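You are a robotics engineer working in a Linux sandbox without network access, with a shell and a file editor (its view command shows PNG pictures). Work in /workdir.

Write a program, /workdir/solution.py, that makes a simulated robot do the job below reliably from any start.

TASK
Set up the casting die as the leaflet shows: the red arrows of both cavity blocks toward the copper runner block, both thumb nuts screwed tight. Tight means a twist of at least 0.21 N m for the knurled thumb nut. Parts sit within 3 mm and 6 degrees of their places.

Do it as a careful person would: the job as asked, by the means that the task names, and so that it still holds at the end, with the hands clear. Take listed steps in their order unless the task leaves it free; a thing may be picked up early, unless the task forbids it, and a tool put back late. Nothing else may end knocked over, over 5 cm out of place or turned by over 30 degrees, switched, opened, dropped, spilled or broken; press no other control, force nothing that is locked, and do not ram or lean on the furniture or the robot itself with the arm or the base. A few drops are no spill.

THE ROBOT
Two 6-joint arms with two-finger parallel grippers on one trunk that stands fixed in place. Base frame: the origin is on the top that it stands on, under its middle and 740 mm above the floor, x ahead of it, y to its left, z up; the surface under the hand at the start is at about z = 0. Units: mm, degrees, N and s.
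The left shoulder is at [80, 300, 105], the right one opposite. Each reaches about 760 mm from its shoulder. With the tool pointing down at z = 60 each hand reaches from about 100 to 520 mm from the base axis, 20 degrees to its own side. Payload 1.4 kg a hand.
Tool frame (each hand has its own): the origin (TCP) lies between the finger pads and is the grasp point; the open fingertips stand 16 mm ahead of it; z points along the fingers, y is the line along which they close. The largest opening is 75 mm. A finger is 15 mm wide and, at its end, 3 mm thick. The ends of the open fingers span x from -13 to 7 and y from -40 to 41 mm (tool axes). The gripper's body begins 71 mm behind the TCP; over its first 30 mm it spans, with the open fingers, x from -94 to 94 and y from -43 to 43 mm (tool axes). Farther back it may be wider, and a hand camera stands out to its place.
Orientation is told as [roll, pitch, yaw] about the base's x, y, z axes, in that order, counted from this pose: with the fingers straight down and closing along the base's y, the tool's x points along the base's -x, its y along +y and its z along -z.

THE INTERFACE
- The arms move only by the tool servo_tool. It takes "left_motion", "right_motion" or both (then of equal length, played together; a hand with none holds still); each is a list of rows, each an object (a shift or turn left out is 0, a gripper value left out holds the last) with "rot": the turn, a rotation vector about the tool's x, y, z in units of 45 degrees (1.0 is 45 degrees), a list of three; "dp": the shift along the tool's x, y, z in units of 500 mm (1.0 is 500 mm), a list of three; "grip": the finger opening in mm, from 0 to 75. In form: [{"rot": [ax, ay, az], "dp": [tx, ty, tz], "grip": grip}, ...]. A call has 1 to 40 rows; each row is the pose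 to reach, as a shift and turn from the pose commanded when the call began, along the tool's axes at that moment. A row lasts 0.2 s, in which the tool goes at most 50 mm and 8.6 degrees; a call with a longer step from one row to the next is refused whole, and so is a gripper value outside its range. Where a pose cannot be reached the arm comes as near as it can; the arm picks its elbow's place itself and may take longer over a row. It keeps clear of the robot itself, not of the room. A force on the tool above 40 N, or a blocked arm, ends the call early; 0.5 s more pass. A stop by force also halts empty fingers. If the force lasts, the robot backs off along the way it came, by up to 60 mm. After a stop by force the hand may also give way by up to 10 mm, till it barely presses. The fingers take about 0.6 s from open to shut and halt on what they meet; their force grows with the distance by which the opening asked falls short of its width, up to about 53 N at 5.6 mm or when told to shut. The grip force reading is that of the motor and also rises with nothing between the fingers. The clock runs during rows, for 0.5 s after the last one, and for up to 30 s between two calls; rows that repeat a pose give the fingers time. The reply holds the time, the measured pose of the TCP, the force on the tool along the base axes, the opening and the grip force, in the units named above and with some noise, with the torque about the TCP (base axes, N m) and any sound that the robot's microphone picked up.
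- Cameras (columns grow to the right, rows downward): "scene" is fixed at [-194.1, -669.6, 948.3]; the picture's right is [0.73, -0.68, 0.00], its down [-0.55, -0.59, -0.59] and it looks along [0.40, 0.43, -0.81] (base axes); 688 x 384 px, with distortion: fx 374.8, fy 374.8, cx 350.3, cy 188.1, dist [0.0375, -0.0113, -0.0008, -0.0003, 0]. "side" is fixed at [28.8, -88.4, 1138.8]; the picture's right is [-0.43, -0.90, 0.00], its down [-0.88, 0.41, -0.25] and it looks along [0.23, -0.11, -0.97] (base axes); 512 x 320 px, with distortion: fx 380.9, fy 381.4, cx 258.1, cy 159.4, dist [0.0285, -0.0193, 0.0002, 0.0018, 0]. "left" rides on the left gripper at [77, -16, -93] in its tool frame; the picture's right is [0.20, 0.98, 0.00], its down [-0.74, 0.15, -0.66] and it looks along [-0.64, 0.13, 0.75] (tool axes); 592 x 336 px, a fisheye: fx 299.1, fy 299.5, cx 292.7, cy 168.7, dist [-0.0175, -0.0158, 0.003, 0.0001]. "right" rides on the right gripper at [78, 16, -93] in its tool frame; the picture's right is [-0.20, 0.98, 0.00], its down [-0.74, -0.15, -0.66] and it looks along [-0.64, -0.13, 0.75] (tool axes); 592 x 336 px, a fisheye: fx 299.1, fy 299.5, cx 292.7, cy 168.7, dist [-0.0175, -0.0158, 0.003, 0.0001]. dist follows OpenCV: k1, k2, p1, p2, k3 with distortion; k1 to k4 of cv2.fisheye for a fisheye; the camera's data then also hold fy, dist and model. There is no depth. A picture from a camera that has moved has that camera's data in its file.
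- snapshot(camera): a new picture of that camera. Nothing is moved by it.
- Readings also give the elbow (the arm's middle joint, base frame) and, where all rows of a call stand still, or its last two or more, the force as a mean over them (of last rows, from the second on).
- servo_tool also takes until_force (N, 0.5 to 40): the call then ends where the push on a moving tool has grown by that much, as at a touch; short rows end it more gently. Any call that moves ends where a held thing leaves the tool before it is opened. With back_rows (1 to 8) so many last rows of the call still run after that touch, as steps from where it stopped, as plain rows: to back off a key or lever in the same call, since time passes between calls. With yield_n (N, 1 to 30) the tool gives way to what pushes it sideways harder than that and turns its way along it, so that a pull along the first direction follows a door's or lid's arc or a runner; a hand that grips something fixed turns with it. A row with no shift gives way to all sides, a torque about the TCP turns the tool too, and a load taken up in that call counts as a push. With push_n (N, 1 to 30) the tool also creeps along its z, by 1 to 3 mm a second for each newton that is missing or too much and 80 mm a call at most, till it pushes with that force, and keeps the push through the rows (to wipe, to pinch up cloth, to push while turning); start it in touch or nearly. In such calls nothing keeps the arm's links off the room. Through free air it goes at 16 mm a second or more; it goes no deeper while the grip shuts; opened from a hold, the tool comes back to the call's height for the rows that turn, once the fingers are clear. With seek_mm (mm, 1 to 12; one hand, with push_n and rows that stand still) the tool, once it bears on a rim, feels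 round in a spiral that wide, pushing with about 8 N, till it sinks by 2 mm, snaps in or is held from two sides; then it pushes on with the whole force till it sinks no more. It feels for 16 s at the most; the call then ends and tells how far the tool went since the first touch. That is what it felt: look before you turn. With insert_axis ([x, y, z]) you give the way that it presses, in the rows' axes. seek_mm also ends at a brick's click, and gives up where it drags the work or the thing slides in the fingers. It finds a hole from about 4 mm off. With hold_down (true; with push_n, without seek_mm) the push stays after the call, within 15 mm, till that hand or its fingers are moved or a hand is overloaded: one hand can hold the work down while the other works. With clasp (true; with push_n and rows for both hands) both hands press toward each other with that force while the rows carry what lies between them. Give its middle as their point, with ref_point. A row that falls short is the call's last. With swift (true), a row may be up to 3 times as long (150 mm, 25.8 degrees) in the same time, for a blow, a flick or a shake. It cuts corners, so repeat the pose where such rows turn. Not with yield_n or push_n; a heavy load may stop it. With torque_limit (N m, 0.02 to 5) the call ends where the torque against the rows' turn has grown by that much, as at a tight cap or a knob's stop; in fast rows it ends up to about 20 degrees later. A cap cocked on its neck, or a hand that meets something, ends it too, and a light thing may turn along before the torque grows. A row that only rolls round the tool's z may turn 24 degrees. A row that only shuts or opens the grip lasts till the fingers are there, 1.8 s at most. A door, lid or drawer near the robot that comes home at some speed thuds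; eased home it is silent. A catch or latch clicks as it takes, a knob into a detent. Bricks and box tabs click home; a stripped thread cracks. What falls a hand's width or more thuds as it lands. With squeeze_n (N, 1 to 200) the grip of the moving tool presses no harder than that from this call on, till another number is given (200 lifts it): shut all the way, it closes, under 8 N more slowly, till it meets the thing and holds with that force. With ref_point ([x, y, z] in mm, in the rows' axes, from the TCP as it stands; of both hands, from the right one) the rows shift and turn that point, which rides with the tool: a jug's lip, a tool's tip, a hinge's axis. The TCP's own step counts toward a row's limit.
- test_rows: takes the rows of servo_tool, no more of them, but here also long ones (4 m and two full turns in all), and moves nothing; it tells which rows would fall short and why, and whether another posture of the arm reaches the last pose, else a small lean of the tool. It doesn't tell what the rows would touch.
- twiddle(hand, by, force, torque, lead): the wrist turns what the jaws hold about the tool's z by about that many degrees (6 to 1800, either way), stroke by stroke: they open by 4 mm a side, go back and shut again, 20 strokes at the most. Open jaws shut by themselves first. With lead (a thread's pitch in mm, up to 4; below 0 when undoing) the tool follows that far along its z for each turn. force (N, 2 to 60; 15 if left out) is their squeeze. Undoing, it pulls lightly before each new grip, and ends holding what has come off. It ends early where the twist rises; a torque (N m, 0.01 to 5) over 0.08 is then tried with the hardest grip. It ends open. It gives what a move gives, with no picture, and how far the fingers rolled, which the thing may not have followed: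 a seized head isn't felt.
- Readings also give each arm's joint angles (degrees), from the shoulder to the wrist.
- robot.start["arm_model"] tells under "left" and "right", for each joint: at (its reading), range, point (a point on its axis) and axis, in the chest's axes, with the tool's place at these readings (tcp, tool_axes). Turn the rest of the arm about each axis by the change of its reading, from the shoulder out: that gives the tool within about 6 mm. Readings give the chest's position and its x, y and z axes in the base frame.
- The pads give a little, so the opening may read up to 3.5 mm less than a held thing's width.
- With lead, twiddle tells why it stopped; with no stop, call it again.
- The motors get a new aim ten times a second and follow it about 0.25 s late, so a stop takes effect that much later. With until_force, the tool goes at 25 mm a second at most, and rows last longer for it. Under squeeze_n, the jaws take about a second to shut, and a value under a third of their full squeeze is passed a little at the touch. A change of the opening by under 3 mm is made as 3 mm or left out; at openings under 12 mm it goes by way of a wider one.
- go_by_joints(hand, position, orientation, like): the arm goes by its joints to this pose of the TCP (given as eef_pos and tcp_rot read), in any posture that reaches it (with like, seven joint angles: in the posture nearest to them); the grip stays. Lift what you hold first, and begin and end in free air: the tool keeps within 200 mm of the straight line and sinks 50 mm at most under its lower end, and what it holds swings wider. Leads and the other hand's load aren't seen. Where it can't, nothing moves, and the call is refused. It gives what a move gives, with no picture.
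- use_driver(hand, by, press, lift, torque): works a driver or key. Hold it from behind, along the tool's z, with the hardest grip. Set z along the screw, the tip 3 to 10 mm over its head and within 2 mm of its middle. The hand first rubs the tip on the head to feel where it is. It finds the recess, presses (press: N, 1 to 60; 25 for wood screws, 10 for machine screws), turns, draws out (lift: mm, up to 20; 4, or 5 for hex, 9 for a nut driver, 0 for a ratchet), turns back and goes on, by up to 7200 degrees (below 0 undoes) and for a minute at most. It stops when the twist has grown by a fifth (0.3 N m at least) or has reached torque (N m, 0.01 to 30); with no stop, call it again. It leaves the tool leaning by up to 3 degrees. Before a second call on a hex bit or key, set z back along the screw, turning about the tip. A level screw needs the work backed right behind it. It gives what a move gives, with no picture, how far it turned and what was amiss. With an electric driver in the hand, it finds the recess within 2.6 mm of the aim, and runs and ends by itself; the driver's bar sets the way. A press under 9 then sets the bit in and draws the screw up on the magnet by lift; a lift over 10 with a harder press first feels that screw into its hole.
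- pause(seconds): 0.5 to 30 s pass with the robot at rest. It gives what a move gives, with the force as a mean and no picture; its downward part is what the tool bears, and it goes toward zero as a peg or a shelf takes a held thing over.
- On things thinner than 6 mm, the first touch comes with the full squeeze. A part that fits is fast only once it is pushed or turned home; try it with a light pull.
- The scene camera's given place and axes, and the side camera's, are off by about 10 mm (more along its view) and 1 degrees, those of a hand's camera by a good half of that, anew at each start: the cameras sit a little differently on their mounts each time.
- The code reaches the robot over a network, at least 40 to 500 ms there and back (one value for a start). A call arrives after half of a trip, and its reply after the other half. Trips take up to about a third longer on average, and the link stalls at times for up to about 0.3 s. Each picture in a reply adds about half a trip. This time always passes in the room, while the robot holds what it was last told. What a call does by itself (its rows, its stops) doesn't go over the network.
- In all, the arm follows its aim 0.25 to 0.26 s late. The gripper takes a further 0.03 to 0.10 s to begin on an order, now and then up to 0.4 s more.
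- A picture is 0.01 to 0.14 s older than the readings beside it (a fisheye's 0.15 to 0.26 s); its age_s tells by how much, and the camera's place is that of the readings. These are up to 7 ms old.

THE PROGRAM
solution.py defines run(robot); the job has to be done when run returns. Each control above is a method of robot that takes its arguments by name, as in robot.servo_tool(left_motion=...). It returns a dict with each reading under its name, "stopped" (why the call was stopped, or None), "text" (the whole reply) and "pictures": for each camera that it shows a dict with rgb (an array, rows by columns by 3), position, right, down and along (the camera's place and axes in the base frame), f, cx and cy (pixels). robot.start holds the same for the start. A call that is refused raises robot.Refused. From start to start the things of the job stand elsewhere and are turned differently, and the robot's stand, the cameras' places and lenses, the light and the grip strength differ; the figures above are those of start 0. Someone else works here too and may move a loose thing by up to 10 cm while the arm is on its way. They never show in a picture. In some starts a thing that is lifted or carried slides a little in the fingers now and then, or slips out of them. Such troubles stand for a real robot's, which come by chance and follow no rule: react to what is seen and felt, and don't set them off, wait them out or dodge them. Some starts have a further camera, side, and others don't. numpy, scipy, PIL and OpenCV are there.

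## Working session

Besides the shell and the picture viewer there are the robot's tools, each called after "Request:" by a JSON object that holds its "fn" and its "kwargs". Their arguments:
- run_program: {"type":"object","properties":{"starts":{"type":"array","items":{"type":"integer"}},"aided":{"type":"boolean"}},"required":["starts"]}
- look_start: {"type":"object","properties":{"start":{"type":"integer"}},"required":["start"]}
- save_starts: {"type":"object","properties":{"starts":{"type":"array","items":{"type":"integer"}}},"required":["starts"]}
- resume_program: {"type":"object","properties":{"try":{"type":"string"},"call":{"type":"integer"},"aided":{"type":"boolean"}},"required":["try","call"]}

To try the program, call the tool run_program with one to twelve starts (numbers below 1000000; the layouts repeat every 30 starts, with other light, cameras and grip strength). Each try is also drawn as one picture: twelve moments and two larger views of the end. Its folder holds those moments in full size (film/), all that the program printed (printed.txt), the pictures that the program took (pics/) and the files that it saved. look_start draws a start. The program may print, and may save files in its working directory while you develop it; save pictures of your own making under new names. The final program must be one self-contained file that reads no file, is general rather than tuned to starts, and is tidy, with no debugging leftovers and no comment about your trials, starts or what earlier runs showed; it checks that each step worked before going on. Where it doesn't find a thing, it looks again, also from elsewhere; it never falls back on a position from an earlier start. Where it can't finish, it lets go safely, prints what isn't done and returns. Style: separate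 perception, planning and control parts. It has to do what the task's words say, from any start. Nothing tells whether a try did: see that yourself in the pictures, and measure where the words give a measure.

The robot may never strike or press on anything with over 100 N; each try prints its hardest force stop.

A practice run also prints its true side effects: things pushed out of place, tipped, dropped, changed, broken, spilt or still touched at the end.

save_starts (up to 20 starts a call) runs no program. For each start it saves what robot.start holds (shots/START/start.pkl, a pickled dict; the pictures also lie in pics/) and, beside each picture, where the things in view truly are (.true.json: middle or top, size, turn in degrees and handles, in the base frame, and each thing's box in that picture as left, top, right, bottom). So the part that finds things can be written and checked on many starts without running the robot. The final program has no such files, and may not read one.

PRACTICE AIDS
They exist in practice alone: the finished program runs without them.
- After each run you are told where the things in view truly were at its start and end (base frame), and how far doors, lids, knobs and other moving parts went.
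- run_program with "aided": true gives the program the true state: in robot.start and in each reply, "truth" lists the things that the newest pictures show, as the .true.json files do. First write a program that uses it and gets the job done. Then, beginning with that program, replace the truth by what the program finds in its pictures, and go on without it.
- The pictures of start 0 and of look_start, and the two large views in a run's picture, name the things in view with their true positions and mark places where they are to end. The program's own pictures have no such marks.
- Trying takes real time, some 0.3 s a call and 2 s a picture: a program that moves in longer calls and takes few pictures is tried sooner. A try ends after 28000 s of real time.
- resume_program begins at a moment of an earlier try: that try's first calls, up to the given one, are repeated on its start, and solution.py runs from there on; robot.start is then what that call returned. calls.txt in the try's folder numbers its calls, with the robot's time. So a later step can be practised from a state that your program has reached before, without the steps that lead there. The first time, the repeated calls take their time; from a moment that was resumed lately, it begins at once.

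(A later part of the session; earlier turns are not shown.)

```bash
cd /workdir && wc -l src/* && cat ed.py && cat build.py && ls dev | head -100
```

```text
    35 src/00_head.py
    86 src/10_geometry.py
    90 src/20_chain.py
   255 src/22_shapes.py
    54 src/24_kinds.py
    88 src/26_die.py
    97 src/30_picture.py
   123 src/32_match.py
   218 src/34_world.py
    71 src/36_finder.py
   185 src/38_eyes.py
    62 src/39_bench.py
    96 src/50_space.py
   227 src/52_planner.py
   168 src/60_arm.py
   160 src/62_hand.py
    87 src/64_fitting.py
   132 src/66_screwing.py
   128 src/68_scout.py
   156 src/70_job.py
  2518 total
import os;os.chdir('/workdir')
import glob
def F(k): return glob.glob(f'src/{k}*')[0] if not os.path.exists(k) else k
def sub(f,a,b):
    f=F(f);s=open(f).read();assert a in s,(f,a);open(f,'w').write(s.replace(a,b))
def between(f,a,b,new):
    f=F(f);s=open(f).read();i=s.index(a);j=s.index(b,i+1) if b else len(s);open(f,'w').write(s[:i]+new+s[j:])
import glob,sys
def build(out,extra=(),skip=()):
    parts=[open(f).read().strip('\n') for f in sorted(glob.glob('/workdir/src/*.py')) if not any(s in f for s in skip)]
    parts+=[open(f).read() for f in extra]
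    open(out,'w').write('\n\n\n'.join(parts)+'\n')
if __name__=='__main__':
    build('/workdir/sol.py')
    if len(sys.argv)>1: build('/workdir/solution.py',[a for a in sys.argv[1:] if a!='final'])
cands.py
ck.py
dbg.py
noscrew.py
rec.py
replay.py
survey.py
util.py
x1.py
x10.py
x2.py
x3.py
x4.py
x4r.py
x5.py
x6.py
x7.py
x8.py
x9.py
x9b.py
```

```bash
cd /workdir && cat src/00_head.py src/10_geometry.py src/22_shapes.py src/24_kinds.py src/26_die.py
```

```text
"""Sets up the casting die as the leaflet shows, with two soft-jointed arms and their hand cameras.

The file has these parts:
  geometry    poses and twists
  models      the shapes of the parts and of the hand, the arm's kinematics
  perception  finding things in pictures; one filter that holds their places and the arms' errors
  planning    grasps, free paths and places to put a part down
  control     moving the arms in spite of their friction, gripping, fitting and screwing
  job         the leaflet's steps, each one checked

Units are mm, degrees and N. Poses are 4 x 4 matrices; a twist is a shift and a rotation vector.
"""
import contextlib
import itertools
import re
from dataclasses import dataclass, replace
from functools import cached_property, lru_cache

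import cv2
import numpy as np
from scipy.spatial import ConvexHull
from scipy.spatial.distance import cdist
from scipy.spatial.transform import Rotation


class Trouble(Exception):
    """A step did not go as planned; `lost` is a body whose place is no longer known."""

    def __init__(self, message, lost=None):
        super().__init__(message)
        self.lost = lost


class Stuck(Trouble):
    """A trouble that another try would not mend."""
# ======================================================================================
# Geometry
# ======================================================================================

RAD = np.pi / 180
TOOL_DOWN = np.diag([-1.0, 1.0, -1.0, 1.0])


def shift(x=0.0, y=0.0, z=0.0):
    pose = np.eye(4)
    pose[:3, 3] = x, y, z
    return pose


def turn(x=0.0, y=0.0, z=0.0):
    pose = np.eye(4)
    pose[:3, :3] = cv2.Rodrigues(np.array([x, y, z], float) * RAD)[0]
    return pose


def flat(x, y, yaw, z=0.0):
    return shift(x, y, z) @ turn(z=yaw)


def from_twist(twist):
    pose = turn(*twist[3:])
    pose[:3, 3] = twist[:3]
    return pose


def to_twist(pose):
    return np.concatenate([pose[:3, 3], Rotation.from_matrix(pose[:3, :3]).as_rotvec(degrees=True)])


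def from_axes(position, axes):
    pose = shift(*position)
    pose[:3, :3] = Rotation.from_matrix(np.array(axes, float).T).as_matrix()
    return pose


def inverse(pose):
    result = np.eye(4)
    result[:3, :3] = pose[:3, :3].T
    result[:3, 3] = -pose[:3, :3].T @ pose[:3, 3]
    return result


def apply(pose, points):
    return np.asarray(points, float) @ pose[:3, :3].T + pose[:3, 3]


def skew(v):
    return np.array([[0, -v[2], v[1]], [v[2], 0, -v[0]], [-v[1], v[0], 0]])


def adjoint(pose):
    """The matrix that tells a twist given in the frame `pose` in that frame's parent."""
    result = np.zeros((6, 6))
    result[:3, :3] = result[3:, 3:] = pose[:3, :3]
    result[:3, 3:] = skew(pose[:3, 3]) @ pose[:3, :3] * RAD
    return result


def yaw_of(pose):
    return np.arctan2(pose[1, 0], pose[0, 0]) / RAD


def tilt_of(pose):
    return np.arccos(np.clip(pose[2, 2], -1, 1)) / RAD


def wrap(angle, period=360.0):
    return (angle + period / 2) % period - period / 2


def length(vector):
    return float(np.linalg.norm(vector))


def heading(angle):
    return np.array([np.cos(angle * RAD), np.sin(angle * RAD)])


def tool_attitude(yaw, pitch):
    """The tool pointing down, then tipped about its closing line; below 0 it points ahead."""
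    return turn(z=yaw) @ turn(y=pitch) @ TOOL_DOWN
# ======================================================================================
# Models: the parts and the hand
# ======================================================================================


class Shape:
    """Edges to match in pictures, and convex solids that hide edges and stand in the way."""

    def __init__(self):
        self.points, self.tangents = np.zeros((0, 3)), np.zeros((0, 3))
        self.flanks = np.zeros((0, 5))
        self.solids, self.pieces = [], []
        self.corners = np.zeros((0, 3))

    def line(self, start, end, spacing=2.5):
        start, end = np.array(start, float), np.array(end, float)
        count = max(2, round(length(end - start) / spacing))
        points = start + np.outer((np.arange(count) + 0.5) / count, end - start)
        self.points = np.vstack([self.points, points])
        self.tangents = np.vstack([self.tangents, np.tile((end - start) / length(end - start), (count, 1))])

    def loop(self, corners, spacing=2.5):
        for start, end in zip(corners, corners[1:] + corners[:1]):
            self.line(start, end, spacing)

    def rectangle(self, x0, x1, half_width, z, spacing=2.5):
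        self.loop([(x0, -half_width, z), (x1, -half_width, z), (x1, half_width, z), (x0, half_width, z)], spacing)

    def circle(self, radius, z, x=0.0, y=0.0):
        angles = np.linspace(0, 2 * np.pi, max(12, round(radius * 2.5)), endpoint=False)
        cos, sin, zero = np.cos(angles), np.sin(angles), np.zeros(len(angles))
        self.points = np.vstack([self.points, np.column_stack([x + radius * cos, y + radius * sin, zero + z])])
        self.tangents = np.vstack([self.tangents, np.column_stack([-sin, cos, zero])])

    def solid(self, corners):
        self.solids.append(np.unique(ConvexHull(corners).equations.round(5), axis=0))
        self.pieces.append(np.array(corners, float))
        self.corners = np.vstack([self.corners, corners])

    def box(self, x0, x1, y0, y1, z0, z1):
        self.solid(list(itertools.product((x0, x1), (y0, y1), (z0, z1))))

    def block(self, half_length, half_width, height, spacing=2.5):
        """The twelve edges of a block."""
        self.rectangle(-half_length, half_length, half_width, height, spacing)
        self.rectangle(-half_length, half_length, half_width, 0, spacing * 1.5)
        for x, y in itertools.product((-half_length, half_length), (-half_width, half_width)):
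            self.line((x, y, 0), (x, y, height), spacing)

    def frame(self, half_length, half_width, slot_length, slot_width, z0, z1):
        """The four solid walls round a slot."""
        for side in (1, -1):
            self.box(side * slot_length, side * half_length, -half_width, half_width, z0, z1)
            self.box(-half_length, half_length, side * slot_width, side * half_width, z0, z1)

    def drum(self, radius, z0, z1, x=0.0, y=0.0, top_radius=None):
        """A solid of revolution, whose outline in a picture depends on where it is seen from."""
        top_radius = top_radius or radius
        count = max(2, round((z1 - z0) / 3))
        for share in (np.arange(count) + 0.5) / count:
            flank = (x, y, z0 + (z1 - z0) * share, radius + (top_radius - radius) * share,
                     (top_radius - radius) / (z1 - z0))
            self.flanks = np.vstack([self.flanks, flank])
        self.solid([(*(r * heading(angle) + (x, y)), z)
                    for angle in range(0, 360, 24) for r, z in ((radius, z0), (top_radius, z1))])

    def edges(self, eye):
        """Points and directions of the edges and outlines that are in sight from `eye`."""
        x, y, z, radius, slope = self.flanks.T
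        toward = np.arctan2(eye[1] - y, eye[0] - x)
        aside = np.arccos(np.clip((radius + slope * (eye[2] - z)) / np.hypot(eye[0] - x, eye[1] - y), -1, 1))
        points, tangents = [self.points], [self.tangents]
        for angle in (toward + aside, toward - aside):
            cos, sin = np.cos(angle), np.sin(angle)
            points.append(np.column_stack([x + radius * cos, y + radius * sin, z]))
            tangents.append(np.column_stack([slope * cos, slope * sin, np.ones(len(z))]))
        points, tangents = np.vstack(points), np.vstack(tangents)
        seen = ~self.hides(points, eye)
        return points[seen], tangents[seen]

    def hides(self, points, eye, grown=-0.15):
        hidden = np.zeros(len(points), bool)
        for planes in self.solids:
            outside = points @ planes[:, :3].T + planes[:, 3] - grown
            rate = (eye - points) @ planes[:, :3].T
            crossing = -outside / np.where(np.abs(rate) < 1e-9, 1e-9, rate)
            enters = np.where(rate < 0, crossing, 0).max(axis=1).clip(0)
            leaves = np.where(rate >= 0, crossing, 1).min(axis=1).clip(None, 1)
            hidden |= enters < leaves
        return hidden

    def distance(self, points):
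        """A lower bound of each point's distance from the solids; below 0 inside."""
        return np.min([(points @ planes[:, :3].T + planes[:, 3]).max(axis=1) for planes in self.solids], axis=0)

    @cached_property
    def probes(self):
        """Points spread over the solids' surfaces."""
        points = [self.corners]
        for corners in self.pieces:
            for a, b in {tuple(sorted(pair)) for face in ConvexHull(corners).simplices
                         for pair in itertools.combinations(face, 2)}:
                points.append(np.linspace(corners[a], corners[b], 2 + int(length(corners[a] - corners[b]) / 9)))
        points = np.vstack(points)
        return points[np.unique(np.round(points / 5), axis=0, return_index=True)[1]]

    @cached_property
    def bounds(self):
        return self.corners.min(axis=0), self.corners.max(axis=0)

    def nearest(self, points, limit):
        """The least distance of these points from the solids, or `limit` if that is less."""
        near = points[np.all((points > self.bounds[0] - limit) & (points < self.bounds[1] + limit), axis=1)]
        return min(limit, self.distance(near).min()) if len(near) else limit


STUD_X, STUD_TOP, PILLAR_X = 97.0, 90.0, 120.0
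STAND_HOLES, STAND_FLOOR = (-85.0, -35.0, 35.0, 85.0), 4.0


def bolster_shape():
    shape = Shape()
    shape.block(135, 45, 22, spacing=5)
    shape.rectangle(-84.85, 84.85, 25.4, 22, spacing=4)
    shape.rectangle(-14.45, 14.45, 25.4, 10, spacing=5)
    shape.frame(135, 45, 84.85, 25.4, 0, 22)
    shape.box(-135, 135, -45, 45, 0, 10)
    for side in (1, -1):
        shape.rectangle(side * 14.45, side * 84.85, 25.4, 16, spacing=5)
        shape.box(side * 14.45, side * 84.85, -45, 45, 0, 16)
        shape.circle(5.3, 22, x=side * PILLAR_X)
        shape.drum(3.9, 22, STUD_TOP - 1, x=side * STUD_X)
    return shape


def stand_shape():
    shape = Shape()
    shape.block(110, 26, 22, spacing=5)
    shape.box(-110, 110, -26, 26, 0, 22)
    return shape


def plate_shape():
    shape = Shape()
    shape.block(132, 26, 12, spacing=5)
    shape.box(-132, 132, -26, 26, 0, 12)
    shape.circle(8.2, 12)
    for side in (1, -1):
        shape.circle(5.3, 12, x=side * PILLAR_X)
        shape.circle(4.8, 12, x=side * STUD_X)
    return shape


def copper_shape():
    shape = Shape()
    shape.block(14, 25, 38)
    shape.circle(4.6, 38)
    shape.box(-14, 14, -25, 25, 0, 38)
    return shape


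ARROW_SPOTS = np.array([[28.0, 16.5, 20.0], [28.0, -16.5, 20.0]])


def cavity_shape():
    shape = Shape()
    shape.block(34.9, 24.7, 20)
    shape.rectangle(-19, 19, 8, 17.8)
    shape.frame(34.9, 24.7, 19, 8, 0, 17.8)
    shape.frame(34.9, 24.7, 25, 16, 0, 20)
    shape.box(-34.9, 34.9, -24.7, 24.7, 0, 12)
    return shape


def core_shape():
    shape = Shape()
    shape.rectangle(-18.7, 18.7, 7.7, 0)
    shape.rectangle(-18.7, 18.7, 7.7, 17.5)
    shape.rectangle(-17.2, 17.2, 6.2, 19)
    for x, y in itertools.product((-18.7, 18.7), (-7.7, 7.7)):
        shape.line((x, y, 0), (x, y, 17.5))
    shape.solid([(sx * x, sy * y, z) for sx in (1, -1) for sy in (1, -1)
                 for x, y, z in ((18.7, 7.7, 0), (18.7, 7.7, 17.5), (17.2, 6.2, 19))])
    return shape


def cover_shape():
    shape = Shape()
    shape.block(34.55, 24.9, 12)
    shape.rectangle(-19.2, 19.2, 8.2, 12)
    shape.rectangle(-19.2, 19.2, 8.2, 0)
    shape.frame(34.55, 24.9, 19.2, 8.2, 0, 12)
    return shape


def turned_shape(steps, bore):
    """A round part from its steps (radius, foot, top, radius at the top) and the radius of its mouth."""
    shape = Shape()
    for radius, z0, z1, top_radius in steps:
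        shape.drum(radius, z0, z1, top_radius=top_radius)
    for radius, z in {(r, z) for r0, z0, z1, r1 in steps for r, z in ((r0, z0), (r1, z1))}:
        shape.circle(radius, z)
    if bore:
        shape.circle(bore, steps[-1][2])
    return shape


OPEN, FINGERTIP = 75.0, 15.7
FINGER_BACK = np.array([[6.67, 2.88, 15.36], [6.81, 7.55, -11.87], [6.91, 25.95, -56.09]])
FINGER_PAD = np.array([[6.58, 0.05, 15.75], [-4.35, -0.04, 15.6], [-17.18, 0.02, 1.8], [-72.06, 3.55, -59.98]])


def finger_shape(gap, eye):
    """The two fingers in the tool's frame, with the edges of their outlines as seen from `eye`."""
    shape = Shape()
    for side in (1, -1):
        back, pad = ((points + (0, gap / 2, 0)) * (1, side, 1) for points in (FINGER_BACK, FINGER_PAD))
        outline = [*back[::-1], *(pad if side * eye[1] < gap / 2 - 4 else pad[:1])]
        for start, end in zip(outline, outline[1:]):
            shape.line(start + (end - start) * 0.05, end - (end - start) * 0.05, spacing=4)
        for corners in ([(6.7, 3, FINGERTIP), (-4.4, 3, FINGERTIP), (6.8, 7.6, -12), (-30, 7.6, -12)],
                        [(6.8, 7.6, -12), (-30, 7.6, -12), (7, 27, -55), (7, 27, -70), (-80, 27, -70)]):
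            corners = np.vstack([corners, np.array(corners) * (1, 0, 1)])
            shape.solid((corners + (0, gap / 2, 0)) * (1, side, 1))
    shape.box(-94, 20, -70, 70, -101, -68)
    return shape


@lru_cache
def hand_shape(gap):
    """The fingers, the gripper's body and its camera."""
    shape = Shape()
    for corners in finger_shape(gap, (0, 0, 0)).pieces[:-1]:
        shape.solid(corners)
    shape.box(-94, 20, -50, 50, -140, -71)
    shape.box(20, 36, -40, 40, -140, -76)
    shape.solid([(x, y, z) for y in (-32, 32) for x, z in ((20, -140), (20, -110), (84, -81), (102, -99), (86, -118))])
    return shape


def mast_shape():
    shape = Shape()
    shape.drum(60, 0, 60)
    shape.drum(42, 60, 115)
    shape.solid([(*(30 * heading(angle) + (x, 0)), z) for angle in range(0, 360, 45) for x, z in ((0, 115), (-120, 600))])
    return shape


def trunk_shape(feet):
    """The robot's mast and the feet of its arms."""
    shape = mast_shape()
    for x, y, _ in feet:
        shape.box(x - 36, x + 36, y - 100, y + 100, 0, 6)
        shape.drum(36, 0, 120, x, y)
    return shape
@dataclass(eq=False)
class Kind:
    """A sort of thing on the bench. Its frame is at the middle of its foot, x along the die."""
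    name: str
    shape: Shape
    count: int
    colour: str
    size: tuple
    period: float                # the turn about z after which it looks the same; 0 if it is round
    weight: float = 0.0
    grip_height: float = 0.0     # where the pads take it, above its foot
    bite: float = 0.0            # how far the fingertips reach past that point
    closings: tuple = (0,)       # the turns of the hand in which it can be taken; 0 closes along its y
    rests: tuple = ((0, 0),)     # the tilts about y and x in which it may lie
    least_support: float = 0.4   # the share of its edges that a picture has to bear out

    @property
    def round(self):
        return self.period == 0

    @property
    def middle(self):
        return np.array([0, 0, self.size[2] / 2])

    def equivalents(self, pose):
        """The poses that look the same as this one."""
        return [pose @ turn(z=angle) for angle in np.arange(0, 360, self.period or 15)]

    def resting(self, rest, x, y, yaw, floor=0.0):
        """Its pose when it lies in one of its rests (tilts about y and x), its middle over x, y."""
        attitude = turn(z=yaw) @ turn(y=rest[0]) @ turn(x=rest[1]) @ shift(*-self.middle)
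        return shift(x, y, floor - apply(attitude, self.shape.corners)[:, 2].min()) @ attitude


BOLSTER = Kind("bolster", bolster_shape(), 1, "grey", (270, 90, 22), 180)
STAND = Kind("pin stand", stand_shape(), 1, "brown", (220, 52, 22), 180)
PLATE = Kind("clamp plate", plate_shape(), 1, "blue", (264, 52, 12), 180, 5.0, 7.5, 4.5)
COPPER = Kind("copper runner block", copper_shape(), 1, "copper", (28, 50, 38), 180, 5.0, 29, 9, (0, 90))
CAVITY = Kind("cavity block", cavity_shape(), 2, "pale", (69.8, 49.4, 20), 360, 5.2, 14.5, 5, (0, 180))
CORE = Kind("slot core", core_shape(), 2, "brass", (37.4, 15.4, 19), 180, 0.9, 14, 4, (0, 90))
COVER = Kind("cover block", cover_shape(), 2, "dark", (69.1, 49.8, 12), 180, 2.6, 7.5, 4)
PILLAR = Kind("guide pillar", turned_shape([(4, 0, 2, 5), (5, 2, 60, 5), (5, 60, 62, 4)], 0), 2, "pale", (10, 10, 62), 0, 0.4, 52, 8,
              least_support=0.33)
BUSH = Kind("sprue bush", turned_shape([(7, 0, 11.5, 7), (13.7, 11.5, 24, 13.7)], 9.7), 1, "brass",
            (27.4, 27.4, 24), 0, 0.5, 18.5, 3.5, rests=((0, 0), (90, 0), (60, 0)))
CONE = Kind("pouring cone", turned_shape([(8.3, 0, 12, 8.3), (20.7, 20.7, 36, 20.7)], 17.2), 1, "pale",
            (41.4, 41.4, 36), 0, 0.5, 29, 7, rests=((0, 0), (90, 0), (59, 0)))
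WASHER = Kind("thick washer", turned_shape([(9.9, 0, 11.7, 9.9)], 4.5), 2, "pale", (19.8, 19.8, 12), 0, 0.2, 7.5, 4,
              least_support=0.37)
NUT = Kind("thumb nut", turned_shape([(7.5, 0, 5, 7.5), (14.7, 5, 14, 14.7)], 4.4), 2, "brass",
           (29, 29, 14), 0, 0.5, 9, 5.5)

LANDMARKS = (BOLSTER, PLATE, STAND)
LOOSE = (COPPER, CAVITY, CORE, COVER, BUSH, CONE, WASHER, NUT)
# ======================================================================================
# Models: the die
# ======================================================================================


@dataclass
class Stage:
    """A moment of fitting a part, told in the frame of its seat."""
    place: tuple
    lean: tuple = (0, 0)         # how far its sides toward x and y are lowered, in degrees
    push: tuple = (0, 0, 0)
    stay: int = 0
    ceiling: float = np.inf      # a part that is still higher than this afterwards is caught on something

    @property
    def pose(self):
        return shift(*self.place) @ turn(-self.lean[1], self.lean[0])

    def mapped(self, matrix, lean_share):
        return replace(self, place=(*matrix @ self.place[:2], self.place[2]), lean=lean_share * matrix @ self.lean,
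                       push=(*matrix @ self.push[:2], self.push[2]))


def entry(height, lean, slide, back=2.0):
    """The fits are close and have no lead-in. So the part comes down leaning and a little short of its
    place, its low edge dips in, and it is slid on till the walls have lined it up."""
    return [Stage((*-back * np.sign(slide), height - 3.5), lean, stay=1),
            Stage((0, 0, height - 2), lean, (*slide, -2.5), 6)]


def upright(height, slide=(0, 0)):
    return [Stage((0, 0, height), (0, 0), (*slide, -2.5), 2, height + 3.5)]


def home(ceiling=1.8):
    return [Stage((0, 0, 0), (0, 0), (0, 0, -5), 4, ceiling)]


def centred():
    """The end of a loose fit, where nothing but the hand keeps the part in the middle."""
    return home(np.inf) + [Stage((0, 0, 0), (0, 0), (0, 0, -0.7), 4, 3)]


EITHER_SIDE = [np.diag([1, y]) for y in (1, -1)]
ANY_CORNER = [np.diag([x, y]) for x in (1, -1) for y in (1, -1)]
ANY_WAY = [turn(z=angle)[:2, :2] for angle in range(0, 360, 45)]


@dataclass(eq=False)
class Seat:
    """A part's place on the bolster. Its x points toward the middle of the die."""
    kind: Kind
    x: float
    z: float
    lane: list                   # points that lead down to just over the die
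    stages: list
    variants: list               # the mirrorings and turns in which the stages can be played
    body: object = None

    @property
    def pose(self):
        return flat(self.x, 0, 180 if self.x > 0 else 0, self.z)


def leaflet():
    """The steps of the leaflet after the bolster, each with the seats that it fills."""
    def pair(kind, x, *more):
        return [Seat(kind, x, *more), Seat(kind, -x, *more)]

    against_copper = [Stage((0, -2, 11), (0, 5), (1, 0, 0), 2), Stage((0, -2, 5), (0, 5), (1, 0, -1.5)),
                      Stage((0, 0, 4), (0, 5), (0.7, 2, -2.5), 6)]
    onto_stud = entry(30, (-12, 0), (1.0, 0), 2.0) + upright(24, (0.5, 0))
    return [
        [Seat(COPPER, 0, 10, [(0, 0, 40), (0, 0, 22)],
              entry(12, (8, 5), (0.5, 2)) + entry(6, (8, 1), (2, 0.5), 1.0) + upright(1, (1, 0)) + home(), ANY_CORNER)],
        pair(CAVITY, 49.5, 16, [(14, 0, 56), (-4, 0, 44), (-4, 0, 17)], against_copper + upright(1) + home(), EITHER_SIDE),
        pair(CORE, 49.5, 28, [(0, 0, 38), (0, 0, 18)],
             entry(5.8, (4, 10), (1.3, 1.3), 1.5) + upright(1, (0.5, 0.5)) + home(), ANY_CORNER),
        pair(COVER, 49.5, 36, [(9, 0, 34), (0, 0, 22)], [Stage((-0.5, 0, 9), (-3.5, 0), (0, 0, -2), 4)] + home(), EITHER_SIDE[:1]),
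        pair(PILLAR, PILLAR_X, 6, [(-10, 0, 42), (0, 0, 26)],
             entry(16, (10, 0), (1.0, 0), 2.0) + upright(10, (0.5, 0)) + home(4), ANY_WAY),
        [Seat(PLATE, 0, 48, [(0, 0, 62), (0, 0, 52)],
              entry(42, (0, -9), (0, 2), 1.5) + upright(34, (0, 0.7)) + upright(15) + home(), EITHER_SIDE)],
        [Seat(BUSH, 0, 48, [(0, 0, 45), (0, 0, 21)], entry(12, (8, 0), (0.7, 0), 1.0) + upright(5) + centred(), ANY_WAY)],
        [Seat(CONE, 0, 65, [(0, 0, 38), (0, 0, 17)], entry(7, (6, 0), (0.7, 0), 1.0) + upright(1) + centred(), ANY_WAY)],
        pair(WASHER, STUD_X, 60, [(0, 0, 50), (0, 0, 39)], onto_stud + centred(), ANY_WAY),
        pair(NUT, STUD_X, 72, [(0, 0, 38), (0, 0, 27)], entry(18, (-10, 0), (1.0, 0), 2.0) + upright(12) + upright(6.5), ANY_WAY),
    ]
```

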